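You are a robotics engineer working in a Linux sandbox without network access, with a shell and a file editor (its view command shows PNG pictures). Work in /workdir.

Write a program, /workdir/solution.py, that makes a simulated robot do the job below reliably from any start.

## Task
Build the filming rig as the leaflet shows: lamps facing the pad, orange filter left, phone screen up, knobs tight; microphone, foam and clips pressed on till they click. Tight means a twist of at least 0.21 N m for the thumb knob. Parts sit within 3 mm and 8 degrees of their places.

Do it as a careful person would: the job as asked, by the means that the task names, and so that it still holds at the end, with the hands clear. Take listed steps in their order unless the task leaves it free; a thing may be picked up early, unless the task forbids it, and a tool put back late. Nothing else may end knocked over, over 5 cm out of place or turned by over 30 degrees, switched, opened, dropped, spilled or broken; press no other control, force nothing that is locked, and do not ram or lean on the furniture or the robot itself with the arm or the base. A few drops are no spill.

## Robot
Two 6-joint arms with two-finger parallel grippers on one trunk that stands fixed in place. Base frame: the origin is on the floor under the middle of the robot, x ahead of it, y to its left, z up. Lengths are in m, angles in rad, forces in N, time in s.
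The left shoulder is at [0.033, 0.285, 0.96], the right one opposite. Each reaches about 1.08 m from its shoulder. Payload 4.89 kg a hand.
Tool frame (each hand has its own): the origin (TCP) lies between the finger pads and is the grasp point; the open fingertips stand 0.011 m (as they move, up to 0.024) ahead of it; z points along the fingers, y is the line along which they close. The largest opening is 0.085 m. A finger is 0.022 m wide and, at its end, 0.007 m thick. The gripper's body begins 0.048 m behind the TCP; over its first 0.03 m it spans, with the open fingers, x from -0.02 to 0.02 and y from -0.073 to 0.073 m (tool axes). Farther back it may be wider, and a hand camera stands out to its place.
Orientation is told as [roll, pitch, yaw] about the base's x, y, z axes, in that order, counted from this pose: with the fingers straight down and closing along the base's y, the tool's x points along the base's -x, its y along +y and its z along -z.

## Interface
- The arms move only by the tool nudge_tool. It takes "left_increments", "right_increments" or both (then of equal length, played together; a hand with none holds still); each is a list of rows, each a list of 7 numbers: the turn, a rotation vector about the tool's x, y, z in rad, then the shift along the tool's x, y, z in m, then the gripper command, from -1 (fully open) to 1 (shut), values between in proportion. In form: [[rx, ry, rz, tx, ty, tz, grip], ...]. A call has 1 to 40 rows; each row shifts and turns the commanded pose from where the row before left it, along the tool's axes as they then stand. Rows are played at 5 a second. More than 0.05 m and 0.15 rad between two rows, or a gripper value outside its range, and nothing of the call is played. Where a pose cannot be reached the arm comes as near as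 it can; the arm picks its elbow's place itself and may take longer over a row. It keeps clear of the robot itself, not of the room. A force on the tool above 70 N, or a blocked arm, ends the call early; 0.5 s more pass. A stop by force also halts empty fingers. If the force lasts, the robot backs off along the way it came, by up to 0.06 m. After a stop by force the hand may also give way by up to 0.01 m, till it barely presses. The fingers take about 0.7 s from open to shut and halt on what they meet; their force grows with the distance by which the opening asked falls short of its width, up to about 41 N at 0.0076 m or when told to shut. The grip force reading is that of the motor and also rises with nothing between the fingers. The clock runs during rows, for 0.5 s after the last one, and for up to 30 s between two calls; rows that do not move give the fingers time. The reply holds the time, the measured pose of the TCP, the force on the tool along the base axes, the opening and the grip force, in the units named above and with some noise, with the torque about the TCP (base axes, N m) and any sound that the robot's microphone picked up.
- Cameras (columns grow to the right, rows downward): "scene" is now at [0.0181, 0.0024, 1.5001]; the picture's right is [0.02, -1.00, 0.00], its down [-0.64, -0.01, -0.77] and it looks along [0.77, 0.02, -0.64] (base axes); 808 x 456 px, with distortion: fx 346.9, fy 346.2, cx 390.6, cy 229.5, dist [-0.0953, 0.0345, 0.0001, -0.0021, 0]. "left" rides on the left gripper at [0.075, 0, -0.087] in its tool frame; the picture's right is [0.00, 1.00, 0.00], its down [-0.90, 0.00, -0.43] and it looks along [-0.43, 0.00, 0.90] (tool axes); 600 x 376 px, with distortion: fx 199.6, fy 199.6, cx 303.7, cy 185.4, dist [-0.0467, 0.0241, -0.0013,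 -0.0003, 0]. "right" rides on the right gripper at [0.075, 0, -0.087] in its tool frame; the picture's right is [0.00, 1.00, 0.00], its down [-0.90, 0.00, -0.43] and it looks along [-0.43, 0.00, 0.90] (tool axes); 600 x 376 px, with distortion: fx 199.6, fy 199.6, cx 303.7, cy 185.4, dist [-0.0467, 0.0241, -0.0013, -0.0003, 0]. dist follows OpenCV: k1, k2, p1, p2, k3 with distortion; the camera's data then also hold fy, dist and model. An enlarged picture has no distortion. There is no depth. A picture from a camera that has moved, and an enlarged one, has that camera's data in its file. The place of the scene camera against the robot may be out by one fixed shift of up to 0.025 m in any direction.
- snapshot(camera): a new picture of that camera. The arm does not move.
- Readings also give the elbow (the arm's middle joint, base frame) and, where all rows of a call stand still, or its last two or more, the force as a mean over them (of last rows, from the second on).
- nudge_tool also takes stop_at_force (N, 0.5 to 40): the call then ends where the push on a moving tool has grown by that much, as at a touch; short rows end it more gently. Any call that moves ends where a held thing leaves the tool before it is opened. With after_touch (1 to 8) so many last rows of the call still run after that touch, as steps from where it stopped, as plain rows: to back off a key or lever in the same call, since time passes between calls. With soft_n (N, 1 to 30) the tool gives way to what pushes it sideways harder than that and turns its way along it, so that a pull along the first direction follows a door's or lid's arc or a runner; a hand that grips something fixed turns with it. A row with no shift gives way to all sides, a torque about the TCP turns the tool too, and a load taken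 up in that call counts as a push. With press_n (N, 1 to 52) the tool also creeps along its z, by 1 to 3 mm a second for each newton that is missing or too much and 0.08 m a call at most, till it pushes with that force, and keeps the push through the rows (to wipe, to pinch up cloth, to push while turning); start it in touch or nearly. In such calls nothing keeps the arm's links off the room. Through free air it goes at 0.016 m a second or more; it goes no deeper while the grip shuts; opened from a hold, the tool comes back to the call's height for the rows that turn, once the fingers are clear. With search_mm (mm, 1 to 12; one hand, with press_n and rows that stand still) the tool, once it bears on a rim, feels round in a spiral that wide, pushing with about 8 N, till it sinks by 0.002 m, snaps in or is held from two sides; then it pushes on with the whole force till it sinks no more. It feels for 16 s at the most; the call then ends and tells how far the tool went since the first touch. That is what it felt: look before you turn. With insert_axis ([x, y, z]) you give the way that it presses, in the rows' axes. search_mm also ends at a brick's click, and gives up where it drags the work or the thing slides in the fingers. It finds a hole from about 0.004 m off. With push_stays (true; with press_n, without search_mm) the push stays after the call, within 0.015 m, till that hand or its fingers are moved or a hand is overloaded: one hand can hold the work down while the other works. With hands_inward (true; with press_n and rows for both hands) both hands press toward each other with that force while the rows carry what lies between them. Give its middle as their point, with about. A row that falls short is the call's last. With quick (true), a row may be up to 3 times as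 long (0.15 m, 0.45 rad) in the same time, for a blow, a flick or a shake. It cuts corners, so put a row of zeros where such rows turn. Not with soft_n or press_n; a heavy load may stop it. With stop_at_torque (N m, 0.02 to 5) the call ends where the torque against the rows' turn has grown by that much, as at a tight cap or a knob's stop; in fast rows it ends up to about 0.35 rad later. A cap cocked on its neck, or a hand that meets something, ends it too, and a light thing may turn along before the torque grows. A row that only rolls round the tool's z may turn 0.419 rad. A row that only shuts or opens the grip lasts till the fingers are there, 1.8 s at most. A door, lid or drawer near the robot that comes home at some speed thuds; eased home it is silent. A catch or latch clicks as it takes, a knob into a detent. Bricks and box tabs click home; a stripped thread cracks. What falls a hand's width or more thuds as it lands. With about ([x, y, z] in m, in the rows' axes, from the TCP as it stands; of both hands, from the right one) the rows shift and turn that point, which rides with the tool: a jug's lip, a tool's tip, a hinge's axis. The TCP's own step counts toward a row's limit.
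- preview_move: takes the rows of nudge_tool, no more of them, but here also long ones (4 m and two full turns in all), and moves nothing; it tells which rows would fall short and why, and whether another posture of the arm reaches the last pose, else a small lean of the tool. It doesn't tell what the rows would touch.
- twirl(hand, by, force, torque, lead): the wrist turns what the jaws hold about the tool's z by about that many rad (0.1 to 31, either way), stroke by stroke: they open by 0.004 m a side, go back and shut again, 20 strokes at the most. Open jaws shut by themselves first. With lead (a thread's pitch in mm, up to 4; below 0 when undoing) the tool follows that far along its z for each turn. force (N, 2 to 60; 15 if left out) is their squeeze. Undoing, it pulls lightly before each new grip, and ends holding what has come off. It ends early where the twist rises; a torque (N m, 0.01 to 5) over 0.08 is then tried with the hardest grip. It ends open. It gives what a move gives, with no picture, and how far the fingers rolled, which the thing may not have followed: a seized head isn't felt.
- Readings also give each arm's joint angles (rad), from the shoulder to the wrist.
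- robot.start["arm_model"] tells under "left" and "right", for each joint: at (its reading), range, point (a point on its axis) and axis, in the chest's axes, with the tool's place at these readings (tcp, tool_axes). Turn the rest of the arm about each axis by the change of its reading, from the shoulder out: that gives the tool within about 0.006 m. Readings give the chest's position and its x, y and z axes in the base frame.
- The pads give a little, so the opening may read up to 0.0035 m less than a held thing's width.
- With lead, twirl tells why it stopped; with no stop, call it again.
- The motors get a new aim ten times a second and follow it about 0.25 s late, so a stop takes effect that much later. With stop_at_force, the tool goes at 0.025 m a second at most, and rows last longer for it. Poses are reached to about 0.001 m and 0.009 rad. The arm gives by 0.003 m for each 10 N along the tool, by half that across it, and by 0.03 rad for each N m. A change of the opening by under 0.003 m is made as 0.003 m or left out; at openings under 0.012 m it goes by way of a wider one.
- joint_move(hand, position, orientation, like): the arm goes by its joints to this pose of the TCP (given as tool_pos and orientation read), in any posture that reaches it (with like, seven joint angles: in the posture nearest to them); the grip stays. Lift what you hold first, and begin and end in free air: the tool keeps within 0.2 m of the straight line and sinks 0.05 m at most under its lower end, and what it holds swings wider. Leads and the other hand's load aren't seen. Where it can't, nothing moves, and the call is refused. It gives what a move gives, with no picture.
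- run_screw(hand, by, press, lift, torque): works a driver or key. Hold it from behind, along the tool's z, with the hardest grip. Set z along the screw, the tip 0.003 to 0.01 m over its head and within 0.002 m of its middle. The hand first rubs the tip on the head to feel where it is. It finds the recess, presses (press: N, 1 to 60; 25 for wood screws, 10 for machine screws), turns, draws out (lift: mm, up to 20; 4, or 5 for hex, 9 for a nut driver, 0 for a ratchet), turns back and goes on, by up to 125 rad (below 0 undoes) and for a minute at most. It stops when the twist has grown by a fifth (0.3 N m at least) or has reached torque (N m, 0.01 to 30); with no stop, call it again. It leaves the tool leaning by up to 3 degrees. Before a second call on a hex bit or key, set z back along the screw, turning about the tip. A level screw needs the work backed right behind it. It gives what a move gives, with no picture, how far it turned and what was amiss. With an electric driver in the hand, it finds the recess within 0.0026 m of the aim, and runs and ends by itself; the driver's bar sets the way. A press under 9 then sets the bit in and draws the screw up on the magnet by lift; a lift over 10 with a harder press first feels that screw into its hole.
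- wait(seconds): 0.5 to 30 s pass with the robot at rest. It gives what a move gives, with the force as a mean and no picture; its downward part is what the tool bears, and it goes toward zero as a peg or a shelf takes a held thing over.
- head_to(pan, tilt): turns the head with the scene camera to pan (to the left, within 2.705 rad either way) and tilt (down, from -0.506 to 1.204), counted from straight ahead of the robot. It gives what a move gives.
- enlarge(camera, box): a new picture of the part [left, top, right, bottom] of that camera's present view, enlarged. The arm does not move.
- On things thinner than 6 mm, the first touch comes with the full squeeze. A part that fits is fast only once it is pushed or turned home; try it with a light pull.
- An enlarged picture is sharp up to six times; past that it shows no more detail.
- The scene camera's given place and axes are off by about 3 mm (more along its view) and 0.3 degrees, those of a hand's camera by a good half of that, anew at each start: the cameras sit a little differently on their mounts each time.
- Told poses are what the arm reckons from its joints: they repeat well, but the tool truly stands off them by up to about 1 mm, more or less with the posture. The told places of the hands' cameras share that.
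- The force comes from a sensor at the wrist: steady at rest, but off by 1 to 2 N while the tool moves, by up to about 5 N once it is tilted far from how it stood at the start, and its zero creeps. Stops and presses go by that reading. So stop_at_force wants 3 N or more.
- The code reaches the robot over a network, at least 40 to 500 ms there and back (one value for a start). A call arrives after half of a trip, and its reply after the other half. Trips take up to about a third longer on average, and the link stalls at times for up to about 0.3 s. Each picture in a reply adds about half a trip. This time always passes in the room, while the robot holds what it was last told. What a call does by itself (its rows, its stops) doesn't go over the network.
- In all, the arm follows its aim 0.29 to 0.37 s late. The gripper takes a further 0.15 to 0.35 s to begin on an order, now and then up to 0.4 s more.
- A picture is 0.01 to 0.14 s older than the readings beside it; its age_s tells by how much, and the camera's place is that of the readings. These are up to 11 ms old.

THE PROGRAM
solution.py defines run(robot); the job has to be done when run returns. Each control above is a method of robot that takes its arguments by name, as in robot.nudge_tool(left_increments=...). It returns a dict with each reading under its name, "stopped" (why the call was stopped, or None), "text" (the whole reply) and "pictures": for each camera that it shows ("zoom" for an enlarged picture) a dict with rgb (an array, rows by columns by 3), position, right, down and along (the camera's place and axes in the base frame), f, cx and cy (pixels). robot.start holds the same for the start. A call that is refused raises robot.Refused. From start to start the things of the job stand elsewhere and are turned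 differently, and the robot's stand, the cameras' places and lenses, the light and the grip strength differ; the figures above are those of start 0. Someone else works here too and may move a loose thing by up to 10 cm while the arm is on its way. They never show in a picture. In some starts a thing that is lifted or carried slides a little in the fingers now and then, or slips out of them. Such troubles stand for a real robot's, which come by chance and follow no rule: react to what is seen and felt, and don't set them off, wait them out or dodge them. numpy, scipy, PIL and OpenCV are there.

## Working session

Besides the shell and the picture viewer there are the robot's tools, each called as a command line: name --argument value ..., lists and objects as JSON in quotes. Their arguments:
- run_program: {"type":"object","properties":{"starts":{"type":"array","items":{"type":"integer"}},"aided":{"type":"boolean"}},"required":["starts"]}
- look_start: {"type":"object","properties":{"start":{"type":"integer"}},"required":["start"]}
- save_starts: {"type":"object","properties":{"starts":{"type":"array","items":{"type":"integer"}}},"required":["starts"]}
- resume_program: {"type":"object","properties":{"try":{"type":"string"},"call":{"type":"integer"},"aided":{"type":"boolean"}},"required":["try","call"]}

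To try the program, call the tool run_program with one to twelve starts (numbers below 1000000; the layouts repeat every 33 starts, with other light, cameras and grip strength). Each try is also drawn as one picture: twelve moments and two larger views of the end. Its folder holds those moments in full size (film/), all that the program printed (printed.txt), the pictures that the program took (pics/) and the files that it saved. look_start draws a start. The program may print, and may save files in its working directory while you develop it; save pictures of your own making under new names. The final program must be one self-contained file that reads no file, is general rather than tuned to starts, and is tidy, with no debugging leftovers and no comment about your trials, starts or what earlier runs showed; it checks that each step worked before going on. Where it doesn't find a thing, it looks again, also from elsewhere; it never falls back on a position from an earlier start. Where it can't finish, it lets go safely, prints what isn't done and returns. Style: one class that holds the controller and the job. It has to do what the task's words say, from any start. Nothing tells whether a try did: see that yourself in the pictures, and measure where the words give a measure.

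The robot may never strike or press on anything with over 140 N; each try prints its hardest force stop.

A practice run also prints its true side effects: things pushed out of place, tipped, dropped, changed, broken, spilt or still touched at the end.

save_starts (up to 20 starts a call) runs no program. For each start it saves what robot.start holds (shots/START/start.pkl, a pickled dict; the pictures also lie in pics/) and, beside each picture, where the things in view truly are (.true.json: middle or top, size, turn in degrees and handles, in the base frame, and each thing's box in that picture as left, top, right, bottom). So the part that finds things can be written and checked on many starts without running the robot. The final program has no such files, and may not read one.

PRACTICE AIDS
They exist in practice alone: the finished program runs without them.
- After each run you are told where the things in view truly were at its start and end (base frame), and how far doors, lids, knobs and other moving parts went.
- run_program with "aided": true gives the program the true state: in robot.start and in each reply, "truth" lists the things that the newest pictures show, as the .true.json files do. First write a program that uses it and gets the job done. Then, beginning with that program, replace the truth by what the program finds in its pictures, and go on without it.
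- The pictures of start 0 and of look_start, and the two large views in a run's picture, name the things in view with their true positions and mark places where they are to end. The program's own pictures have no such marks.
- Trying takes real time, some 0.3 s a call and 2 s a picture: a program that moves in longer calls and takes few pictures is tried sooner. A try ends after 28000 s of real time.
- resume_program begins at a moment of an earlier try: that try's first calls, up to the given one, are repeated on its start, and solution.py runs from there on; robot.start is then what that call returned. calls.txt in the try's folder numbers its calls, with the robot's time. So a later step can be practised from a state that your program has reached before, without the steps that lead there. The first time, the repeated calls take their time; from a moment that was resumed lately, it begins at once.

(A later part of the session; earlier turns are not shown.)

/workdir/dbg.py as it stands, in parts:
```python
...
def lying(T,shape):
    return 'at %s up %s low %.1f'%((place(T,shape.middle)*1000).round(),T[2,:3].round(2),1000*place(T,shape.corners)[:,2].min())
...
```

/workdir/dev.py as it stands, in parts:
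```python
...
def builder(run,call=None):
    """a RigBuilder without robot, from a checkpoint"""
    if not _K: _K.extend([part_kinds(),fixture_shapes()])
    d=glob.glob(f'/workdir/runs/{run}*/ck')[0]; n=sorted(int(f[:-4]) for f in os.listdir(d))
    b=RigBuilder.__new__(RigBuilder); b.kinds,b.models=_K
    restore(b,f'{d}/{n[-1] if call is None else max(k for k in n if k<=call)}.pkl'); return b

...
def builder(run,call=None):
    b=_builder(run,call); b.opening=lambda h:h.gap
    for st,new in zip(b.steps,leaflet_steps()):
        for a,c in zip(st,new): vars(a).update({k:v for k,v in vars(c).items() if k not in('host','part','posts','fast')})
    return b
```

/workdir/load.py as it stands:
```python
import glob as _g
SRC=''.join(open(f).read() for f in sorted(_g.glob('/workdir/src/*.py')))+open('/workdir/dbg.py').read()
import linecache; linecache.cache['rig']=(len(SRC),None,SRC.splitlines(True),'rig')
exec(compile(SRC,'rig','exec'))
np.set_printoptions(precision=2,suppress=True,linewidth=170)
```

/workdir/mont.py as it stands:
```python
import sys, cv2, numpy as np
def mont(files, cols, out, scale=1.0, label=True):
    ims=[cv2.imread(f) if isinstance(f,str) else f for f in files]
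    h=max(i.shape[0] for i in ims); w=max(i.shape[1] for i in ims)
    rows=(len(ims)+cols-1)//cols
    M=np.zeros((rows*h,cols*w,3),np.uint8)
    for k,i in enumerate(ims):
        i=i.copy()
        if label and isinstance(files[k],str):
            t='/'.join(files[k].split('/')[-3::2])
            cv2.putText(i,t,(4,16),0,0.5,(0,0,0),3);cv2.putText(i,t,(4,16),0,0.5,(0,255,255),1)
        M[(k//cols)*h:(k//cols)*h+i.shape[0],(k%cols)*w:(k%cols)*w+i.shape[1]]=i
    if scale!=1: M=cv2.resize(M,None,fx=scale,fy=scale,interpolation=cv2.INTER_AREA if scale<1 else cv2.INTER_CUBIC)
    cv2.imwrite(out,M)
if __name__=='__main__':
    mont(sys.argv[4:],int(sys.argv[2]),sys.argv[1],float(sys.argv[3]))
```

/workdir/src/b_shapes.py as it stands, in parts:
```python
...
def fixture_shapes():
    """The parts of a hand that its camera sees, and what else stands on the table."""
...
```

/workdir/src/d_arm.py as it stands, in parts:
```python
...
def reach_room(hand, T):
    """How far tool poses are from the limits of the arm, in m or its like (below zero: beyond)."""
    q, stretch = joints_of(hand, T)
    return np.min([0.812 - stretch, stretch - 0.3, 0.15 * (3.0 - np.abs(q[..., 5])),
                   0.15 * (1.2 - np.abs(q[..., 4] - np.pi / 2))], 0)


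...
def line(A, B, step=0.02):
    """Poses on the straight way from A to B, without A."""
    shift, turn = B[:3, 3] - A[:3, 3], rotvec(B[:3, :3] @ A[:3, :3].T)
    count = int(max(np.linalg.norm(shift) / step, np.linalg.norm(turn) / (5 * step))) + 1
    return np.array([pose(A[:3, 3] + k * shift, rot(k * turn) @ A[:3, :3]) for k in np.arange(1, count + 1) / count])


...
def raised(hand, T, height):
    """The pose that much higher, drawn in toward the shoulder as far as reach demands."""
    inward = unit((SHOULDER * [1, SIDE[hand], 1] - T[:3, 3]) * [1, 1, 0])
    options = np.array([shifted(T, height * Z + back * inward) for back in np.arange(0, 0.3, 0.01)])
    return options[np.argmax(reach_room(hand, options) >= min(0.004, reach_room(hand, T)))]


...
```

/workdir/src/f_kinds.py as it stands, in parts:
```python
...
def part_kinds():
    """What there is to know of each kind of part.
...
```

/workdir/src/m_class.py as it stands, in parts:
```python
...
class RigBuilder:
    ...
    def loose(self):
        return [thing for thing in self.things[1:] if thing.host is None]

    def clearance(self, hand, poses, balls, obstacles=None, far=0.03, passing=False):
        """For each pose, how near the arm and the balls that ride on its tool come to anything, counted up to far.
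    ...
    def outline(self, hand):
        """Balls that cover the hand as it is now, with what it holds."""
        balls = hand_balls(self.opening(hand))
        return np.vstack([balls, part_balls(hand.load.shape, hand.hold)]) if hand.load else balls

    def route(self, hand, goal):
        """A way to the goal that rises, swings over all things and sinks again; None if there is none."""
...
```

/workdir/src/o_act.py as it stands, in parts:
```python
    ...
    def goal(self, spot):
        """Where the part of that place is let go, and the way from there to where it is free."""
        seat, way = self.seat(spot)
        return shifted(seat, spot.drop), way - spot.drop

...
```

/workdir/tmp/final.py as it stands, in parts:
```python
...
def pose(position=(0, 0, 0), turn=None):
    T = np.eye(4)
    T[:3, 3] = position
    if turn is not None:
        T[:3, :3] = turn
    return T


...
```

```bash
cd /workdir; cat src/d_arm.py; cat dev.py; OMP_NUM_THREADS=1 /usr/bin/time -v python -c "
import load
k=load.part_kinds(); m=load.fixture_shapes()" 2>&1 | grep -i "maximum res\|elapsed"
```

```text
# ---------------------------------------------------------------- arms and hands

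SIDE = {"left": -1.0, "right": 1.0}
SHOULDER = np.array([0.06, -0.42, 0.96])
UPPER_ARM, FOREARM, OFFSET, WRIST, HAND = 0.425, 0.392, 0.134, 0.1, 0.242
FULL_OPEN = 0.085


def joints_of(hand, T):
    """Elbow-up joint angles for tool poses, and the wrist's distance from the shoulder."""
    mirror = np.array([1, SIDE[hand], 1])
    x, z = T[..., :3, 0] * mirror, T[..., :3, 2] * mirror
    wrist = T[..., :3, 3] * mirror - SHOULDER - HAND * z
    q1 = np.arctan2(wrist[..., 1], wrist[..., 0]) - np.arcsin(np.minimum(OFFSET / np.hypot(wrist[..., 0], wrist[..., 1]), 1))
    out = np.stack([np.cos(q1), np.sin(q1), 0 * q1], -1)
    inward = np.cross(Z, out)
    link = unit(np.cross(z, inward))
    end = wrist - WRIST * link
    ahead, up = np.sum(end * out, -1), end[..., 2]
    stretch = np.hypot(ahead, up)
    q3 = np.arccos(np.clip((stretch ** 2 - UPPER_ARM ** 2 - FOREARM ** 2) / (2 * UPPER_ARM * FOREARM), -1, 1))
    q2 = np.arctan2(ahead, up) - np.arctan2(FOREARM * np.sin(q3), UPPER_ARM + FOREARM * np.cos(q3))
    q4 = q2 + q3 + np.pi / 2 - np.arctan2(np.sum(link * out, -1), link[..., 2])
    q6 = np.arctan2(np.sum(np.cross(x, link) * z, -1), -np.sum(link * x, -1))
    return np.stack([q1, q2, q3, q4, angle(z, -inward), q6], -1), stretch


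def arm_at(hand, q):
    """Tool poses for joint angles, and the centres of balls that cover the arm's links."""
    q1, q2, q3, q4, q5, q6 = (q[..., k, None] for k in range(6))
    out = np.concatenate([np.cos(q1), np.sin(q1), 0 * q1], -1)
    inward = np.cross(Z, out)

    def slope(a):
        return np.sin(a) * out + np.cos(a) * Z

    elbow = SHOULDER + UPPER_ARM * slope(q2)
    end = elbow + FOREARM * slope(q2 + q3)
    link = slope(q2 + q3 - q4 + np.pi / 2)
    knuckle = end + OFFSET * inward
    wrist = knuckle + WRIST * link
    z = np.sin(q5) * slope(q2 + q3 - q4 + np.pi) - np.cos(q5) * inward
    x = -np.cos(q6) * link - np.sin(q6) * np.cross(z, link)
    mirror = np.array([1, SIDE[hand], 1])
    T = np.zeros(q.shape[:-1] + (4, 4))
    T[..., :3, :] = np.stack([x * mirror, np.cross(z * mirror, x * mirror), z * mirror, (wrist + HAND * z) * mirror], -1)
    T[..., 3, 3] = 1
    balls = [end + (elbow - end) * k for k in (0, 0.15, 0.3, 0.5)] + [end - 0.03 * inward, end + 0.06 * inward]
    balls += [knuckle - 0.02 * link, knuckle + 0.04 * link, wrist - 0.02 * z, wrist + 0.04 * z]
    return T, np.stack(balls, -2) * mirror


LINK_RADIUS = 0.068


def reach_room(hand, T):
    """How far tool poses are from the limits of the arm, in m or its like (below zero: beyond)."""
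    q, stretch = joints_of(hand, T)
    return np.min([0.812 - stretch, stretch - 0.3, 0.15 * (3.0 - np.abs(q[..., 5])),
                   0.15 * (1.2 - np.abs(q[..., 4] - np.pi / 2))], 0)


def tip_reach(opening):
    """How far the fingertips stand ahead of the tool's origin."""
    return np.sqrt(0.0575 ** 2 - (opening / 2 - 0.0055) ** 2) - 0.033


def hand_balls(opening):
    """Balls (x, y, z, radius) that cover the hand; the first FINGER_BALLS are its fingertips."""
    half, tip = opening / 2 / MM, tip_reach(opening) / MM
    finger = [(x, half + y, tip - z, 0) for x, z in ((-10, 0), (0, 0), (10, 0), (-11, 2), (11, 2)) for y in (0, 7.3)]
    finger += [(x, half + 3.7, tip - z, 3.7) for x in (-7.3, 0, 7.3) for z in (4, 11, 18, 26, 33)]
    finger += [(x, half + 9.5, tip - z, 4) for x in (-3.5, 3.5) for z in (12, 21, 30)]
    inner, outer = np.array([half + 7.5, tip - 45]), np.array([half + 24, tip - 51])
    links = [(x, *(inner + k * ([13, -89] - inner)), 8) for x in (-11, 0, 11) for k in (0, 0.3, 0.6)]
    links += [(x, *(outer + k * ([64, -70 - 0.26 * opening / MM] - outer)), 9)
              for x in (-6, 6) for k in (0, 0.25, 0.5, 0.75, 1)]
    links += [(0, half + 14, tip - 42, 9), (0, 45, -92, 14)]
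    fingers = [(x, s * y, z, r) for group in (finger, links) for s in (-1, 1) for x, y, z, r in group]
    body = [(0, y, z, r) for y, z, r in ((-10, -70, 21), (10, -70, 21), (-18, -92, 28), (18, -92, 28))]
    body += [(0, 0, z, 42) for z in (-125, -150, -175)] + [(-38, y, z, 19) for y in (-8, 8) for z in (-98, -116)]
    body += [(84, 0, -106, 25), (60, 0, -118, 12)]
    return np.array(fingers + body) * MM


FINGER_BALLS = 62


def line(A, B, step=0.02):
    """Poses on the straight way from A to B, without A."""
    shift, turn = B[:3, 3] - A[:3, 3], rotvec(B[:3, :3] @ A[:3, :3].T)
    count = int(max(np.linalg.norm(shift) / step, np.linalg.norm(turn) / (5 * step))) + 1
    return np.array([pose(A[:3, 3] + k * shift, rot(k * turn) @ A[:3, :3]) for k in np.arange(1, count + 1) / count])


def path(stops, step):
    """Poses on the straight ways from stop to stop, without the first."""
    return np.concatenate([line(A, B, step) for A, B in zip(stops, stops[1:])])


def swing(hand, A, B):
    """Poses on the way from A to B by the joints, without A; it starts and ends gently."""
    qa, qb = joints_of(hand, A)[0], joints_of(hand, B)[0]
    probe = arm_at(hand, np.linspace(qa, qb, 21))[0]
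    steps = inv(probe[:-1]) @ probe[1:]
    count = int(26 * max(np.linalg.norm(steps[:, :3, 3], axis=1).max() / 0.045,
                         np.linalg.norm(rotvec(steps[:, :3, :3]), axis=1).max() / 0.14)) + 1
    share = np.arange(1, count + 1) / count
    share -= 0.045 * np.sin(2 * np.pi * share)
    return np.concatenate([arm_at(hand, qa + share[:-1, None] * (qb - qa))[0], B[None]])


def raised(hand, T, height):
    """The pose that much higher, drawn in toward the shoulder as far as reach demands."""
    inward = unit((SHOULDER * [1, SIDE[hand], 1] - T[:3, 3]) * [1, 1, 0])
    options = np.array([shifted(T, height * Z + back * inward) for back in np.arange(0, 0.3, 0.01)])
    return options[np.argmax(reach_room(hand, options) >= min(0.004, reach_room(hand, T)))]


def gap_to(shape, T, points, radii, far=0.05):
    """The distance of each ball from a thing, counted up to far."""
    local = place(inv(T), points)
    gaps = np.linalg.norm(np.maximum(np.maximum(shape.low - local, local - shape.high), 0), axis=-1) - radii
    near = gaps < far
    exact = depths(shape, local[near]).min(-1) - np.broadcast_to(radii, gaps.shape)[near]
    gaps[near] = np.where(exact + np.broadcast_to(radii, gaps.shape)[near] > 0, np.maximum(exact, gaps[near]), exact)
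    return np.minimum(gaps, far)
import sys; sys.path.insert(0,'/workdir')
import load
from load import *
import pickle,glob,json,time
from mont import mont
NAMES={'rig base':'base','linen stage pad':'pad','shoe lamp':'lamp','lamp battery':'battery','orange lamp filter':'orange filter','blue lamp filter':'blue filter','rig upright':'upright','phone bridge':'bridge','phone':'phone','microphone':'microphone','foam windshield':'foam','thumb knob':'knob','phone clip':'clip'}
def truth(s):
    out=[]
    for c in ('scene','left','right'):
        for t in json.load(open(f'/workdir/shots/{s%33}/pics/000_{c}.true.json'))['things']:
            if t['name'] in NAMES and not any(o['centre']==t['centre'] for o in out): out.append(dict(t,kind=NAMES[t['name']]))
    return out
def view_of(v,cam=None):
    w=make_view(dict(rgb=v['rgb'],f=v['f'],cx=v['centre'][0]+.5,cy=v['centre'][1]+.5),v['pose'] if cam is None else cam); w.tool=v['tool']; return w
def overlay(view,things,scale=1,labels=()):
    im=cv2.resize(view.rgb[...,::-1],None,fx=scale,fy=scale,interpolation=cv2.INTER_CUBIC)
    for sh,T in things:
        i=visible_edges(sh,T,view)
        for u,v in (project(view,place(T,sh.edge[i]))[0]+.5)*scale-.5: cv2.circle(im,(int(u*8),int(v*8)),5,(0,255,0),-1,cv2.LINE_AA,3)
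    return im
_tips=None
def survey_of(s):
    global _tips
    _tips=_tips or fixture_shapes()['fingertips']
    d=pickle.load(open(f'/workdir/data/s{s}.pkl','rb')); M={}
    for h in SIDE:
        v=view_of(d[h]['pics'][0]); T,_=refine(_tips,v.tool,[v],[.003]*3+[.004]*3,reaches=(5,4,3,2,1.2,.7,.4)); M[h]=inv(T)@v.pose
    V=[]
    for i,v in enumerate(d['survey']):
        h='right' if i<9 else 'left'; w=view_of(v,v['tool']@M[h]); w.hand=h; V.append(w)
    return V
STARTS=sorted(int(f.split('/s')[-1][:-4]) for f in glob.glob('/workdir/data/s*.pkl'))
def ortho(V,z,x0=.55,x1=1.1,y0=-.62,y1=.72,res=.001):
    xs=np.arange(x1,x0,-res); ys=np.arange(y1,y0,-res)
    P=np.stack(np.broadcast_arrays(xs[:,None],ys[None],z),-1); best=np.full(P.shape[:2],-1.); im=np.zeros(P.shape,np.uint8)
    for v in V:
        px=project(v,P)[0]; q=-unit(P-v.pose[:3,3])[...,2]*in_frame(v,px); m=q>np.maximum(best,0)
        im[m]=cv2.remap(v.rgb[...,::-1].copy(),px.astype(np.float32),None,cv2.INTER_LINEAR)[m]; best[m]=q[m]
    return im
def toneview(v):
    col={'red':(0,0,255),'orange':(0,128,255),'yellow':(0,255,255),'green':(0,255,0),'blue':(255,0,0),'white':(255,255,255),'dark':(160,0,160),'hole':(0,0,0)}
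    im=np.full(v.rgb.shape,110.)
    for t,c in col.items():
        a=np.clip(v.tones[...,TONES.index(t)]/50,0,1)[...,None]; im=im*(1-a)+a*np.array(c)
    return im.astype(np.uint8)
def grainview(v):
    g=v.grain; h=np.dstack([(np.arctan2(g[...,1],g[...,0])+np.pi)*90/np.pi,np.full(g.shape[:2],255),np.linalg.norm(g,axis=2)*255]).astype(np.uint8); return cv2.cvtColor(h,cv2.COLOR_HSV2BGR)

def load_ov(f,models=None):
    """views, poses of an overlay pickle"""
    import pickle,cv2,load
    vs,Ts=pickle.load(open(f,'rb')); out=[]
    for v in vs:
        bl=[] if models is None else [(models[n],T) for n,T in zip(('finger','finger','palm'),v['blockers'])]
        w=load.make_view(dict(rgb=cv2.imdecode(v['rgb'],1),f=v['f'],cx=v['centre'][0]+.5,cy=v['centre'][1]+.5),v['pose'],bl); w.tool=v['tool']; out.append(w)
    return out,Ts

_K=[]
def builder(run,call=None):
    """a RigBuilder without robot, from a checkpoint"""
    if not _K: _K.extend([part_kinds(),fixture_shapes()])
    d=glob.glob(f'/workdir/runs/{run}*/ck')[0]; n=sorted(int(f[:-4]) for f in os.listdir(d))
    b=RigBuilder.__new__(RigBuilder); b.kinds,b.models=_K
    restore(b,f'{d}/{n[-1] if call is None else max(k for k in n if k<=call)}.pkl'); return b

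def world(s):
    """a RigBuilder without robot after the first survey of that layout"""
    if not _K: _K.extend([part_kinds(),fixture_shapes()])
    d=pickle.load(open(f'/workdir/data/w{s}.pkl','rb')); b=RigBuilder.__new__(RigBuilder); b.kinds,b.models=_K
    b.things=[Record(kind=k,shape=k.shape,pose=None,support=0.0,host=None,hint=None,misses=[],pressed=False) for k in b.kinds.values() for _ in range(k.count)]
    for t,T in zip(b.things,d.pop('poses')): t.pose=T
    b.fixtures=[Record(shape=b.models[n],pose=T) for n,T in zip(('left tray','right tray','leaflet'),d.pop('fix'))]; vars(b).update(d)
    b.steps=leaflet_steps(); b.base=b.steps[0][0].part=b.things[0]; b.steps[0][0].fast=True; b.decoys=[]; b.mishaps=0
    b.hands={n:Record(name=n,gap=FULL_OPEN,load=None,aim=PARKED[n]) for n in SIDE}; b.opening=lambda h:h.gap
    return b
_builder=builder
def builder(run,call=None):
    b=_builder(run,call); b.opening=lambda h:h.gap
    for st,new in zip(b.steps,leaflet_steps()):
        for a,c in zip(st,new): vars(a).update({k:v for k,v in vars(c).items() if k not in('host','part','posts','fast')})
    return b
```

```bash
cd /workdir; cat > tmp/t.py <<'E'
from dev import *
b=builder('026_start4',699)
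h=b.hands['left']; o=b.hands['right']
print('aim',h.aim[:3,3],h.aim[:3,2],'other',o.aim[:3,3], 'gap',h.gap)
th=[t for t in b.loose()][0]; print(th.kind.name,lying(th.pose,th.shape), th.misses)
tool=th.misses[-1][1]; goal=tool@pose(-APPROACH*Z)
balls=b.outline(h)
print('room here',b.clearance(h,h.aim[None],balls,passing=True),'goal',b.clearance(h,goal[None],balls,passing=True), b.clearance(h,tool[None],balls,passing=True))
for T in (h.aim,goal):
  for back in (0,.07,.14):
    for height in (0,.03,.07,.12,.18,.26):
        stops=[T]+[T@pose(-back*Z)]*(back>0); stops+=[raised('left',stops[-1],height)]*(height>0)
        poses=np.concatenate([T[None]]+[line(A,B,.025) for A,B in zip(stops,stops[1:])])
        print(back,height,(1000*b.clearance(h,poses,balls,passing=True)).round(1), reach_room('left',poses).min().round(3))
print(b.route(h,goal))
E
OMP_NUM_THREADS=1 PYTHONPATH=. python tmp/t.py
```

```text
Traceback (most recent call last):
  File "/workdir/tmp/t.py", line 1, in <module>
    from dev import *
  File "/workdir/dev.py", line 2, in <module>
    import load
  File "/workdir/load.py", line 4, in <module>
    exec(compile(SRC,'rig','exec'))
    ~~~~^^^^^^^^^^^^^^^^^^^^^^^^^^^
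  File "rig", line 11, in <module>
    import cv2
ModuleNotFoundError: No module named 'cv2'
```

```bash
cd /workdir; OMP_NUM_THREADS=1 PYTHONPATH=.:$PYTHONPATH python tmp/t.py; cat src/a_geom.py
```

```text
aim [0.91 0.29 0.86] [ 0.03  0.08 -1.  ] other [ 0.4  -0.45  1.16] gap 0.085
clip at [857. 301. 754.] up [-0.    0.01  1.  ] low 745.1 [('left', array([[ 0.83, -0.55, -0.  ,  0.86],
       [-0.55, -0.83, -0.01,  0.3 ],
       [ 0.  ,  0.01, -1.  ,  0.77],
       [ 0.  ,  0.  ,  0.  ,  1.  ]]))]
room here [0.03] goal [0.] [0.]
0 0 [27.5] 0.059
0 0.03 [27.5 30.  30. ] 0.053
0 0.07 [27.5 30.  30.  30. ] 0.043
0 0.12 [27.5 30.  30.  30.  30.  30. ] 0.028
0 0.18 [27.5 30.  30.  30.  30.  30.  30.  30.  30. ] 0.007
0 0.26 [27.5 30.  30.  30.  30.  30.  30.  30.  30.  30.  30.  30. ] 0.008
0.07 0 [27.5 30.  30.  30. ] 0.044
0.07 0.03 [27.5 30.  30.  30.  30.  30. ] 0.035
0.07 0.07 [27.5 30.  30.  30.  30.  30.  30. ] 0.022
0.07 0.12 [27.5 30.  30.  30.  30.  30.  30.  30.  30. ] 0.013
0.07 0.18 [27.5 30.  30.  30.  30.  30.  30.  30.  30.  30.  30.  30. ] 0.004
0.07 0.26 [27.5 30.  30.  30.  30.  30.  30.  30.  30.  30.  30.  30.  30.  30.  30. ] 0.005
0.14 0 [27.5 30.  30.  30.  30.  30.  30. ] 0.023
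0.14 0.03 [27.5 30.  30.  30.  30.  30.  30.  30.  30. ] 0.012
0.14 0.07 [27.5 30.  30.  30.  30.  30.  30.  30.  30.  30. ] 0.005
0.14 0.12 [27.5 30.  30.  30.  30.  30.  30.  30.  30.  30.  30.  30.  30. ] 0.009
0.14 0.18 [27.5 30.  30.  30.  30.  30.  30.  30.  30.  30.  30.  30.  30.  30.  30. ] 0.012
0.14 0.26 [27.5 30.  30.  30.  30.  30.  30.  30.  30.  30.  30.  30.  30.  30.  30.  30.  30.  30.  30. ] 0.01
0 0 [1.] 0.069
0 0.03 [ 1.  -3.2 -3.7] 0.069
0 0.07 [ 1.  -3.6 -4.5 -5. ] 0.069
0 0.12 [ 1.  -3.6 -4.5 -5.   6.6 12. ] 0.069
0 0.18 [ 1.  -3.6 -4.1 -5.   5.5 12.  16.6 30.  30. ] 0.066
0 0.26 [ 1.  -3.6 -4.5 -5.   5.7 12.  20.9 30.  30.  30.  30.  30. ] 0.033
0.07 0 [ 1.  -3.5 -4.3 -4.7] 0.069
0.07 0.03 [ 1.  -3.5 -4.3 -4.7  0.5  9.9] 0.069
0.07 0.07 [ 1.  -3.5 -4.3 -4.7  6.  12.4 19.9] 0.069
0.07 0.12 [ 1.  -3.5 -4.3 -4.7  6.  12.4 21.3 30.  30. ] 0.062
0.07 0.18 [ 1.  -3.5 -4.3 -4.7  6.1 12.4 18.3 30.  30.  30.  30.  30. ] 0.037
0.07 0.26 [ 1.  -3.5 -4.3 -4.7  6.5 12.7 20.1 30.  30.  30.  30.  30.  30.  30.  30. ] 0.007
0.14 0 [ 1.  -3.5 -4.3 -4.7  6.2 12.6 20.1] 0.069
0.14 0.03 [ 1.  -3.5 -4.3 -4.7  6.2 12.6 20.1 30.  30. ] 0.069
0.14 0.07 [ 1.  -3.5 -4.3 -4.7  6.2 12.6 20.1 30.  30.  30. ] 0.054
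0.14 0.12 [ 1.  -3.5 -4.3 -4.7  6.2 12.6 20.1 30.  30.  30.  30.  30. ] 0.033
0.14 0.18 [ 1.  -3.5 -4.3 -4.7  6.2 12.6 20.1 30.  30.  30.  30.  30.  30.  30.  30. ] 0.012
0.14 0.26 [ 1.  -3.5 -4.3 -4.7  6.2 12.6 20.1 30.  30.  30.  30.  30.  30.  30.  30.  30.  30.  30. ] 0.009
None
"""Builds the overhead filming rig of the leaflet with two arms.

Parts are found by matching solid models to the pictures of the hand cameras. Grips and paths are
planned against those models, tumbled parts are stood up by regripping, every part is measured
in the hand before it is fitted, and every step is checked by feel and by sight.
Shapes are given in mm, everything else is in m and rad. Poses are 4 x 4 matrices.
"""
from itertools import islice, product
from types import SimpleNamespace as Record

import cv2
import numpy as np
from scipy.spatial import ConvexHull, cKDTree
from scipy.spatial.transform import Rotation

MM = 0.001
X, Y, Z = np.eye(3)
DOWN = np.diag([-1.0, 1.0, -1.0])
TABLE, MAT = 0.74, 0.748
TONES = ("red", "orange", "yellow", "green", "blue", "white", "dark", "black", "hole", "slate", "felt", "brass", "steel")


# ---------------------------------------------------------------- poses

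def rot(vector):
    return Rotation.from_rotvec(vector).as_matrix()


def rotvec(matrix):
    return Rotation.from_matrix(matrix).as_rotvec()


def pose(position=(0, 0, 0), turn=None):
    T = np.eye(4)
    T[:3, 3] = position
    if turn is not None:
        T[:3, :3] = turn
    return T


def inv(T):
    out = np.zeros(np.shape(T))
    out[..., :3, :3] = np.swapaxes(T[..., :3, :3], -1, -2)
    out[..., :3, 3] = -np.einsum("...ji,...j->...i", T[..., :3, :3], T[..., :3, 3])
    out[..., 3, 3] = 1
    return out


def place(T, points):
    """Points carried by one pose or by a stack of poses."""
    points = np.asarray(points, float)
    if points.ndim == 1:
        return T[..., :3, :3] @ points + T[..., :3, 3]
    return points @ np.swapaxes(T[..., :3, :3], -1, -2) + T[..., None, :3, 3]


def shifted(T, offset):
    out = np.array(T)
    out[..., :3, 3] += offset
    return out


def unit(v):
    return v / np.maximum(np.linalg.norm(v, axis=-1, keepdims=True), 1e-12)


def angle(a, b):
    return np.arccos(np.clip(np.sum(unit(a) * unit(b), -1), -1, 1))


def turn_onto(a, b):
    """The smallest rotation that takes direction a to direction b."""
    axis = np.cross(a, b)
    if np.linalg.norm(axis) < 1e-9:
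        axis = np.cross(a, X if abs(a[0]) < 0.9 else Y)
    return rot(unit(axis) * angle(a, b))


# ---------------------------------------------------------------- solid models

def box(xs, ys, zs, tone, radius=0.0, pillow=False):
    """A block whose upright edges may be rounded; a pillow is rounded on all edges."""
    if pillow:
        layers = [(radius * (1 - np.cos(a)), radius * (1 - np.sin(a))) for a in np.radians([0, 30, 60, 90])]
        return np.vstack([box((xs[0] + i, xs[1] - i), (ys[0] + i, ys[1] - i), (zs[0] + j, zs[1] - j), tone,
                              radius - 0.9 * i)[0] for i, j in layers]), tone
    if radius:
        outline = [(cx + radius * np.cos(a), cy + radius * np.sin(a))
                   for k, (cx, cy) in enumerate([(xs[1] - radius, ys[1] - radius), (xs[0] + radius, ys[1] - radius),
                                                 (xs[0] + radius, ys[0] + radius), (xs[1] - radius, ys[0] + radius)])
                   for a in (k + np.array([0, 1 / 3, 2 / 3, 1])) * np.pi / 2]
    else:
        outline = [(x, y) for x in xs for y in ys]
    return np.array([(x, y, z) for x, y in outline for z in zs]) * MM, tone


def lathe(profile, tone, at=(0, 0)):
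    """A convex body of revolution from (radius, z) pairs."""
    turns = np.arange(24) * np.pi / 12
    return np.array([(at[0] + r * np.cos(a), at[1] + r * np.sin(a), z) for r, z in profile for a in turns]) * MM, tone


def panel(xs, ys, zs, normal, tone):
    """A rectangular opening or marking on a face; one of the three ranges is a single number."""
    spans = [np.broadcast_to(s, 2) for s in (xs, ys, zs)]
    a, b = [k for k in range(3) if not normal[k]]
    corners = np.tile([float(s[0]) for s in spans], (4, 1))
    corners[[1, 2], a], corners[[2, 3], b] = spans[a][1], spans[b][1]
    return corners * MM, normal, tone


def disc(radius, z, normal, tone, at=(0, 0)):
    """A round opening or marking on a level face."""
    return lathe([(radius, z)], tone, at)[0], normal, tone


def both(width):
    return -width, width


def span(a, b):
    return min(a, b), max(a, b)


def depths(shape, points):
    """How far each point lies outside of each solid of the shape (below zero: inside)."""
    return np.maximum.reduceat(points @ shape.planes[:, :3].T + shape.planes[:, 3], shape.first, axis=-1)


def hidden(shape, points, eye, shrink=0.25 * MM):
    """Which points have the shape between them and the eye."""
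    a = points @ shape.planes[:, :3].T + shape.planes[:, 3] + shrink
    b = (eye - points) @ shape.planes[:, :3].T
    t = -a / np.where(np.abs(b) < 1e-12, 1e-12, b)
    enter = np.maximum.reduceat(np.where(b < -1e-12, t, 0), shape.first, axis=1)
    leave = np.minimum.reduceat(np.where(b < -1e-12, 1, t), shape.first, axis=1)
    return (np.maximum(enter, 0) < np.minimum(leave, 1)).any(1)


def along_edge(a, b, pitch):
    count = max(1, round(np.linalg.norm(b - a) / pitch))
    return a + (b - a) * (np.arange(count)[:, None] + 0.5) / count


def make_shape(solids, marks=(), pitch=2.0):
    """Planes, edge samples and coloured surface samples of a union of convex solids."""
    pitch *= MM
    hulls = [ConvexHull(points) for points, _ in solids]
    planes = [np.unique(hull.equations.round(7) + 0.0, axis=0) for hull in hulls]
    shape = Record(planes=np.vstack(planes), first=np.cumsum([0] + [len(p) for p in planes[:-1]]),
                   solids=[points for points, _ in solids], tones=[tone for _, tone in solids], pitch=pitch, aspects={})
    shape.corners = np.vstack(shape.solids)
    shape.low, shape.high = shape.corners.min(0), shape.corners.max(0)
    shape.middle = (shape.low + shape.high) / 2
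    shape.radius = np.linalg.norm(shape.corners - shape.middle, axis=1).max()
    tones = np.array(shape.tones)
    random = np.random.default_rng(0)
    edges, skin = [], []
    for k, hull in enumerate(hulls):
        normals = hull.equations[:, :3]
        for i, corners in enumerate(hull.points[hull.simplices]):
            area = np.linalg.norm(np.cross(corners[1] - corners[0], corners[2] - corners[0])) / 2
            count = int(area / (1.5 * pitch) ** 2 + random.random())
            skin += [(p, normals[i], tones[k]) for p in random.dirichlet([1, 1, 1], count) @ corners]
            for j, other in enumerate(hull.neighbors[i]):
                n1, n2 = normals[i], normals[other]
                if other < i or n1 @ n2 > 0.9999:
                    continue
                a, b = np.delete(corners, j, 0)
                if np.linalg.norm(b - a) < 0.45 * pitch * random.random():
                    continue
                points = along_edge(a, b, pitch)
                on1, on2 = unit(n1 * (n1 @ n2) - n2), unit(n2 * (n1 @ n2) - n1)
                over1, over2, beyond = (depths(shape, points + 0.1 * MM * v) < 0 for v in (n1 + on1, n2 + on2, n1 + n2))
                for p, c1, c2, c3 in zip(points, over1, over2, beyond):
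                    flush = c1.any() != c2.any() and not c3.any()
                    if c1.any() and c2.any() or flush and tones[(c1 | c2).argmax()] <= tones[k]:
                        continue
                    face1, face2 = (n2 if c1.any() else n1), (n1 if c2.any() else n2)
                    edges.append((p, p, unit(b - a), face1, face2, n1 @ n2 < 0.75, 0.5 if c3.any() else 1.0))
    skin = [s for s in skin if depths(shape, s[0] + 0.1 * MM * s[1]).min() > 0]
    for outline, normal, tone in marks:
        middle = outline.mean(0)
        for a, b in zip(outline, np.roll(outline, -1, 0)):
            edges += [(p, p + 1.5 * MM * normal, unit(b - a), normal, normal, True, 1.0) for p in along_edge(a, b, pitch)]
        outward = np.cross(np.roll(outline, -1, 0) - outline, normal)
        outward *= np.sign(np.sum(outward * (outline - middle), 1))[:, None]
        skin = [(p, n, tone if n @ normal > 0.9 and abs((p - middle) @ normal) < 2 * MM
                 and (np.sum((p - outline) * outward, 1) < 0).all() else old) for p, n, old in skin]
    shape.edge, shape.probe, shape.tangent, shape.face1, shape.face2, shape.sharp, shape.weight = map(np.array, zip(*edges))
    shape.skin, shape.skin_normal, shape.skin_tone = map(np.array, zip(*[(p, n, TONES.index(t)) for p, n, t in skin]))
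    return shape
```

```bash
cd /workdir; cat src/c_vision.py; grep -n "def merit" -A32 src/e_find.py; grep -n "def evidence" -A30 src/e_find.py; python mont.py tmp/m.png 3 1.0 runs/026_start4/ov/0747_result?.jpg runs/026_start4/ov/0873_inspect?.jpg runs/026_start4/ov/0916_result0.jpg
```

```text
# ---------------------------------------------------------------- pictures

def project(view, points):
    """Pixels and depths of points in an undistorted view."""
    local = (points - view.pose[:3, 3]) @ view.pose[:3, :3]
    depth = np.maximum(local[..., 2], 1e-3)
    return local[..., :2] / depth[..., None] * view.f + view.centre, depth


def in_frame(view, pixels, border=2):
    height, width = view.rgb.shape[:2]
    inside = (pixels > border) & (pixels + border < np.array([width - 1, height - 1], np.float32))
    return inside[..., 0] & inside[..., 1]


def unblocked(view, points, others):
    """Which points none of the other things, given as (shape, pose), hide."""
    eye, free = view.pose[:3, 3], np.ones(len(points), bool)
    if not len(points):
        return free
    middle = points.mean(0)
    spread, sight = np.linalg.norm(points - middle, axis=1).max(), eye - middle
    for shape, T in list(others) + view.blockers:
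        offset = place(T, shape.middle) - middle
        if np.linalg.norm(offset - sight * np.clip(offset @ sight / (sight @ sight), 0, 1)) < shape.radius + spread:
            back = inv(T)
            free &= ~hidden(shape, place(back, points), place(back, eye), -0.2 * MM)
    return free


def visible_edges(shape, T, view, others=(), most=None):
    """Indices of the edge samples that the view shows."""
    eye = place(inv(T), view.pose[:3, 3])
    sight = unit(eye - shape.edge)
    front1, front2 = np.sum(sight * shape.face1, 1), np.sum(sight * shape.face2, 1)
    shown = np.where(shape.sharp, np.maximum(front1, front2) > 0.02, front1 * front2 < 0)
    index = np.flatnonzero(shown & (np.abs(np.sum(sight * shape.tangent, 1)) < 0.97))
    index = index[in_frame(view, project(view, place(T, shape.edge[index]))[0], 4)]
    if most and len(index) > most:
        index = index[np.linspace(0, len(index) - 1, most).astype(int)]
    index = index[~hidden(shape, shape.probe[index], eye)]
    return index[unblocked(view, place(T, shape.edge[index]), others)]


def edge_profiles(shape, T, view, reach, others):
    """Looks across each model edge that the view shows, that far, for sharp edges in the picture; soft shadows count little.

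    Gives the edges' points, their directions across, and for each step of one grain that way an edge's strength and exact offset.
    """
    index = visible_edges(shape, T, view, others, 400)
    if len(index) < 3:
        return []
    points, tangents = place(T, shape.edge[index]), shape.tangent[index] @ T[:3, :3].T
    normals, (pixels, depth) = unit(np.cross(points - view.pose[:3, 3], tangents)), project(view, points)
    grain = depth / view.f
    across, along = (project(view, points + grain[:, None] * way)[0] - pixels for way in (normals, tangents))
    count = int(reach / np.median(grain)) + 10
    steps = np.arange(-count, count + 1)
    grid = pixels[:, None] + steps[:, None] * across[:, None]
    levels = sum(cv2.remap(view.sharp, (grid + slide * unit(along)[:, None]).astype(np.float32), None, cv2.INTER_LINEAR,
                           borderMode=cv2.BORDER_REPLICATE)
                 for slide in np.linspace(-1, 1, 4) * max(2, 0.8 * MM / np.median(grain)))
    change = np.gradient(levels, axis=1)
    slope = np.linalg.norm(change, axis=2)
    contrast = (slope - np.linalg.norm(cv2.GaussianBlur(change, (17, 1), 4), axis=2)) / levels.mean(2)
    before, after = np.roll(slope, 1, 1), np.roll(slope, -1, 1)
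    strength = np.sqrt(np.clip((contrast - 0.004) / 0.03, 0, 1)) * ((slope >= before) & (slope > after) & (np.abs(steps) < count - 3))
    offset = steps + 0.5 * (after - before) / np.maximum(2 * slope - before - after, 1e-3)
    return [Record(points=points, normals=normals, grain=grain, weight=shape.weight[index], strength=strength,
                   offset=offset * grain[:, None])]


def moved_by(T, move, pivot):
    """The pose after a shift and a turn about the pivot, given as six numbers."""
    return pose(pivot + move[:3], rot(move[3:])) @ shifted(T, -pivot)


def vote(profiles, pivot, spread):
    """The move that brings most model edges onto edges of the pictures; the spread's columns span the likely moves."""
    random, best = np.random.default_rng(3), np.zeros((1, 6))
    for blur, scale, tries, count in ((0.7 * MM, 1.2, 2000, 12), (0.45 * MM, 0.35, 100, 5), (0.3 * MM, 0.12, 100, 1)):
        moves = np.vstack([best, np.repeat(best, tries, 0) + scale * random.normal(size=(tries * len(best), 6))])
        scores = -0.006 * sum(p.weight.sum() for p in profiles) * np.sum(moves ** 2, 1)
        for p in profiles:
            width, size = max(blur / np.median(p.grain), 0.8), p.strength.shape[1]
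            fits = np.minimum(2.5 * width * cv2.GaussianBlur(p.strength, (2 * int(3 * width) + 1, 1), width), 1)
            J = np.c_[p.normals, np.cross(p.points - pivot, p.normals)] @ spread / p.grain[:, None]
            cells = np.clip(moves.astype(np.float32) @ J.T.astype(np.float32) + size / 2, 0, size - 1).astype(np.int32)
            scores += fits.take(cells + size * np.arange(len(J), dtype=np.int32)) @ p.weight.astype(np.float32)
        best = moves[np.argsort(-scores)[:count]]
    return spread @ best[0]


def refine(shape, T, views, sigma, others=(), axes=np.eye(3), pivot=None):
    """Fits the pose to the edges in the views; sigma is its freedom (three shifts, three turns about the pivot, in axes).

    Gives the pose and the share of the model's edges that the pictures confirm.
    """
    prior, pivot = T, shape.middle if pivot is None else pivot
    spread = np.kron(np.eye(2), axes) * sigma
    stiffness = np.linalg.inv(spread @ spread.T)
    for number, reach in enumerate((3 * max(sigma[:3]), 1.2 * MM, 0.7 * MM, 0.5 * MM)):
        profiles = [p for view in views for p in edge_profiles(shape, T, view, reach, others)]
        if sum(len(p.points) for p in profiles) < 8:
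            return T, 0.0
        if not number:
            T = moved_by(T, vote(profiles, place(T, pivot), spread), place(T, pivot))
            continue
        for p in profiles:
            picks = (p.strength * np.exp(-0.7 * (p.offset / np.maximum(reach, 2 * p.grain[:, None])) ** 2)).argmax(1)
            p.offset, p.strength = (values[np.arange(len(picks)), picks] for values in (p.offset, p.strength))
        points, normals, grain, weight, strength, offset = map(np.concatenate, zip(*[vars(p).values() for p in profiles]))
        middle, noise, move = place(T, pivot), np.hypot(0.15 * MM, 0.5 * grain), np.zeros(6)
        J = np.c_[normals, np.cross(points - middle, normals)]
        drift = np.r_[middle - place(prior, pivot), rotvec(T[:3, :3] @ prior[:3, :3].T)]
        for _ in range(4):
            trust = weight * strength / (1 + ((offset - J @ move) / np.maximum(0.4 * reach, noise)) ** 2) ** 2 / (4 * noise) ** 2
            move = np.linalg.solve(J.T @ (J * trust[:, None]) + stiffness, J.T @ (trust * offset) - stiffness @ drift)
        T = moved_by(T, move, middle)
    return T, np.sum(weight * strength * (np.abs(offset - J @ move) < 3 * noise)) / weight.sum()


def insight(shape, T, view, others, pivot):
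    """How firmly the edges near the pivot that a view would show pin the pose down (shifts, then turns about the pivot)."""
    index = visible_edges(shape, T, view, others)
    points = place(T, shape.edge[index])
    rays = points - view.pose[:3, 3]
    normals = unit(np.cross(rays, shape.tangent[index] @ T[:3, :3].T))
    noise = np.linalg.norm(rays, axis=1) / 80 * np.hypot(1, np.linalg.norm(points - pivot, axis=1) / 0.04)
    J = np.c_[normals, np.cross(points - pivot, normals)] * (shape.weight[index] / noise)[:, None]
    return J.T @ J


def tone_maps(level):
    """How well each pixel fits each of the TONES: 50 for a good fit, -50 for none."""
    def within(value, low, high, blur):
        return np.clip(np.minimum(value - low, high - value) / blur, -1, 1)

    red, blue = (np.log((level[..., k] - 10) / (level[..., 1] - 10)) for k in (0, 2))
    light = level.max(2) - 20
    light /= max(np.percentile(light, 80), 120)
    grey = np.minimum(within(red, -0.3, 0.16, 0.06), within(blue, -0.1, 0.4, 0.06))
    cool = np.minimum(within(blue - red, 0.02, 0.7, 0.1), within(light, 0.25, 9, 0.15))
    ripple = cv2.blur(np.abs(level[..., 1] / cv2.GaussianBlur(level[..., 1], (0, 0), 2) - 1), (5, 5))
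    smooth = np.maximum(within(cv2.erode(ripple, np.ones((7, 7))), -9, 0.012, 0.005), -0.5)
    fits = {
        "red": (within(red, 0.36, 9, 0.12), within(blue, -0.35, 9, 0.1)),
        "orange": (within(red, 0.33, 1.1, 0.1), within(blue, -9, -0.55, 0.15)),
        "yellow": (within(red + blue, -9, -0.22, 0.15), within(red, -0.12, 0.33, 0.06)),
        "green": (within(red, -9, -0.22, 0.12), within(blue, -9, 0.0, 0.06)),
        "blue": (within(red, -9, -0.36, 0.12), within(blue, 0.05, 9, 0.06)),
        "white": (within(red - blue, -0.15, 0.14, 0.08), within(red, -0.1, 0.1, 0.06), 0.6 * within(light, 0.4, 9, 0.4)),
        "dark": (grey, np.maximum(within(light, -9, 0.7, 0.3), -0.3), smooth),
        "black": (grey, within(light, -9, 0.42, 0.25)),
        "hole": (2 * within(light, -9, 0.2, 0.12),),
        "slate": (cool,),
        "felt": (cool,),
        "brass": (within(red - blue, 0.15, 9, 0.15),),
        "steel": (0.3 * within(red - blue, -0.3, 0.35, 0.1),),
    }
    return (50 * np.stack([np.min(fits[tone], 0) for tone in TONES], -1)).astype(np.int8)


def grain_map(level):
    """The direction of clear edges at each pixel, as cosine and sine of twice its angle, weighted from 0 to 1."""
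    dx, dy = (cv2.Sobel(level, -1, k, 1 - k) / level.mean(2, keepdims=True) / 8 for k in (1, 0))
    xx, yy, xy = (dx * dx).sum(2), (dy * dy).sum(2), (dx * dy).sum(2)
    grain = cv2.GaussianBlur(np.dstack([yy - xx, -2 * xy]), (0, 0), 1.2)
    grain /= np.maximum(np.linalg.norm(grain, axis=2), cv2.GaussianBlur(xx + yy, (0, 0), 4) + 0.002)[..., None]
    return grain


def make_view(picture, camera, blockers=()):
    """An undistorted picture with its camera's pose, prepared for matching."""
    level = picture["rgb"].astype(np.float32) + 20
    view = Record(rgb=picture["rgb"], pose=camera, f=float(picture["f"]), centre=np.array([picture["cx"], picture["cy"]]) - 0.5,
                  sharp=cv2.GaussianBlur(level, (0, 0), 0.7), soft=cv2.GaussianBlur(level, (0, 0), 1.5),
                  blockers=list(blockers), free=np.ones(level.shape[:2], np.uint8))
    view.tones, view.grain = tone_maps(view.sharp), grain_map(view.sharp)
    for shape, T in blockers:
        cover(view, shape.solids, T)
    return view


def copies(views):
    """The same views, to be covered apart from them."""
    return [Record(**{**vars(view), "free": view.free.copy()}) for view in views]


def cover(view, solids, T):
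    """Marks the pixels that these solids account for."""
    for points in solids:
        pixels, depth = project(view, place(T, points))
        if np.sum(depth > 0.02) > 2:
            cv2.fillConvexPoly(view.free, cv2.convexHull(pixels[depth > 0.02].round().astype(np.int32)), 0)


def told_pose(picture):
    axes = np.array([picture["right"], picture["down"], picture["along"]], float).T
    return pose(picture["position"], Rotation.from_matrix(axes).as_matrix())
215:def merit(shape, T, views, support):
216-    """How well a fitted pose does by both tones and sharp edges, from 0 to 1."""
217-    gained, possible = evidence(shape, T[None], views)
218-    return np.clip(gained[0] / max(possible[0], 1e-9) + 0.1, 0, 1) ** 0.5 * support
219-
220-
221-def search(kind, views, spots, steps=5):
222-    """The best pose of a part of that kind near the spots, and the share of it that the views show."""
223-    ups = [Z] if kind.name in ("pad", "phone") else kind.ups
224-    turns = ways_to_lie(ups, kind.turns, 10 if kind.shape.radius > 0.05 else 15)
225-    guesses = np.concatenate([resting(kind.shape, turns, spot, np.mean(kind.grounds)) for spot in spots])
226-    guesses = scatter(kind.shape, guesses, steps * (1 + (len(ups) == 1)))
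227-    return best_fit(kind.shape, guesses, views, all_ups(kind), 0.1 * (kind.name != "base"), kind.grounds)
228-
229-
230-def rummage(kind, views, spots, spreads, ground):
231-    """Like search, for a part that may have fallen on other things and lie any way up, about that far from one of the spots."""
232-    random, turns, guesses = np.random.default_rng(len(spots)), ways_to_lie([Z, -Z, X, -X, Y, -Y], 1, 3), []
233-    turns = np.repeat(turns, np.where(np.abs(turns[:, 2] @ np.array(all_ups(kind)).T).max(1) > 0.9, 6, 1), 0)
234-    for _ in range(20):
235-        picks = random.integers(len(spots), size=10000)
236-        leans = random.normal(size=(len(picks), 3)) * [1, 1, 0] * random.choice([0, 0.15, 0.5], (len(picks), 1))
237-        middles = np.array(spots)[picks] + random.normal(size=(len(picks), 3)) * np.array(spreads)[picks, None]
238-        guesses.append(resting(kind.shape, rot(leans) @ random.choice(turns, len(picks)), middles, ground))
239-    return best_fit(kind.shape, np.concatenate(guesses), views, all_ups(kind), 0.1, ground)
240-
241-
242-def wander(shape, T, views, frame, spread):
243-    """The likeliest poses of a part that may have shifted and turned from that pose, by about that spread in the frame's axes."""
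244-    random, best = np.random.default_rng(2), T[None]
245-    for scales, tries, count in (([0.25, 1], 400 * np.count_nonzero(spread), 12), ([0.25], 120, 6), ([0.08], 120, 3)):
246-        moves = random.normal(size=(tries * len(best), 6)) * spread * random.choice(scales, (tries * len(best), 6))
247-        motions = np.tile(np.eye(4), (len(moves), 1, 1))
25:def evidence(shape, poses, views, samples=250):
26-    """How much of the pictures each pose of the shape accounts for, and the most that it could.
27-
28-    Matching tones count by their area and matching edges by their length.
29-    """
30-    gained, possible, seen = np.zeros((3, len(poses)))
31-    middles = place(poses, shape.middle)
32-    for view in views:
33-        pixels, depth = project(view, middles)
34-        near = np.flatnonzero(in_frame(view, pixels, -0.6 * view.f * shape.radius / depth[:, None]))
35-        local = (inv(view.pose) @ poses[near]).astype(np.float32)
36-        sights = (6 * unit(inv(local)[:, :3, 3] - shape.middle)).round().astype(int)
37-        _, first, groups = np.unique(sights @ [1, 16, 256], return_index=True, return_inverse=True)
38-        for group, sight in enumerate(sights[first]):
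39-            members = groups == group
40-            skin, area, edge, length = aspect(shape, tuple(sight))
41-            skin, edge = skin[:samples // 2], edge[:samples]
42-            turn, count = local[members, :3, :3].transpose(1, 0, 2), len(skin)
43-            x, y, z = turn @ np.vstack([shape.skin[skin], shape.edge[edge]]).T.astype(np.float32) + local[members, :3, 3].T[..., None]
44-            x, y = x / np.maximum(z, 0.01), y / np.maximum(z, 0.01)
45-            column, row = ((view.f * u + (float(middle) + 0.5)).astype(np.int32) for u, middle in zip((x, y), view.centre))
46-            height, width = view.free.shape
47-            shown = (column > 0) & (column < width) & (row > 0) & (row < height)
48-            cells = (row * width + column) * shown
49-            free = view.free.take(cells) & shown
50-            dx, dy, dz = turn @ shape.tangent[edge].T.astype(np.float32)
51-            dx, dy = dx - x[:, count:] * dz, dy - y[:, count:] * dz
52-            grain = view.grain.reshape(-1, 2).take(cells[:, count:], 0)
53-            aligned = (grain[..., 0] * (dx * dx - dy * dy) + grain[..., 1] * 2 * dx * dy) / (dx * dx + dy * dy + 1e-6)
54-            tones = view.tones.take(cells[:, :count] * len(TONES) + shape.skin_tone[skin])
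55-            gained[near[members]] += (area / 50 * np.mean(tones * free[:, :count], 1)
```

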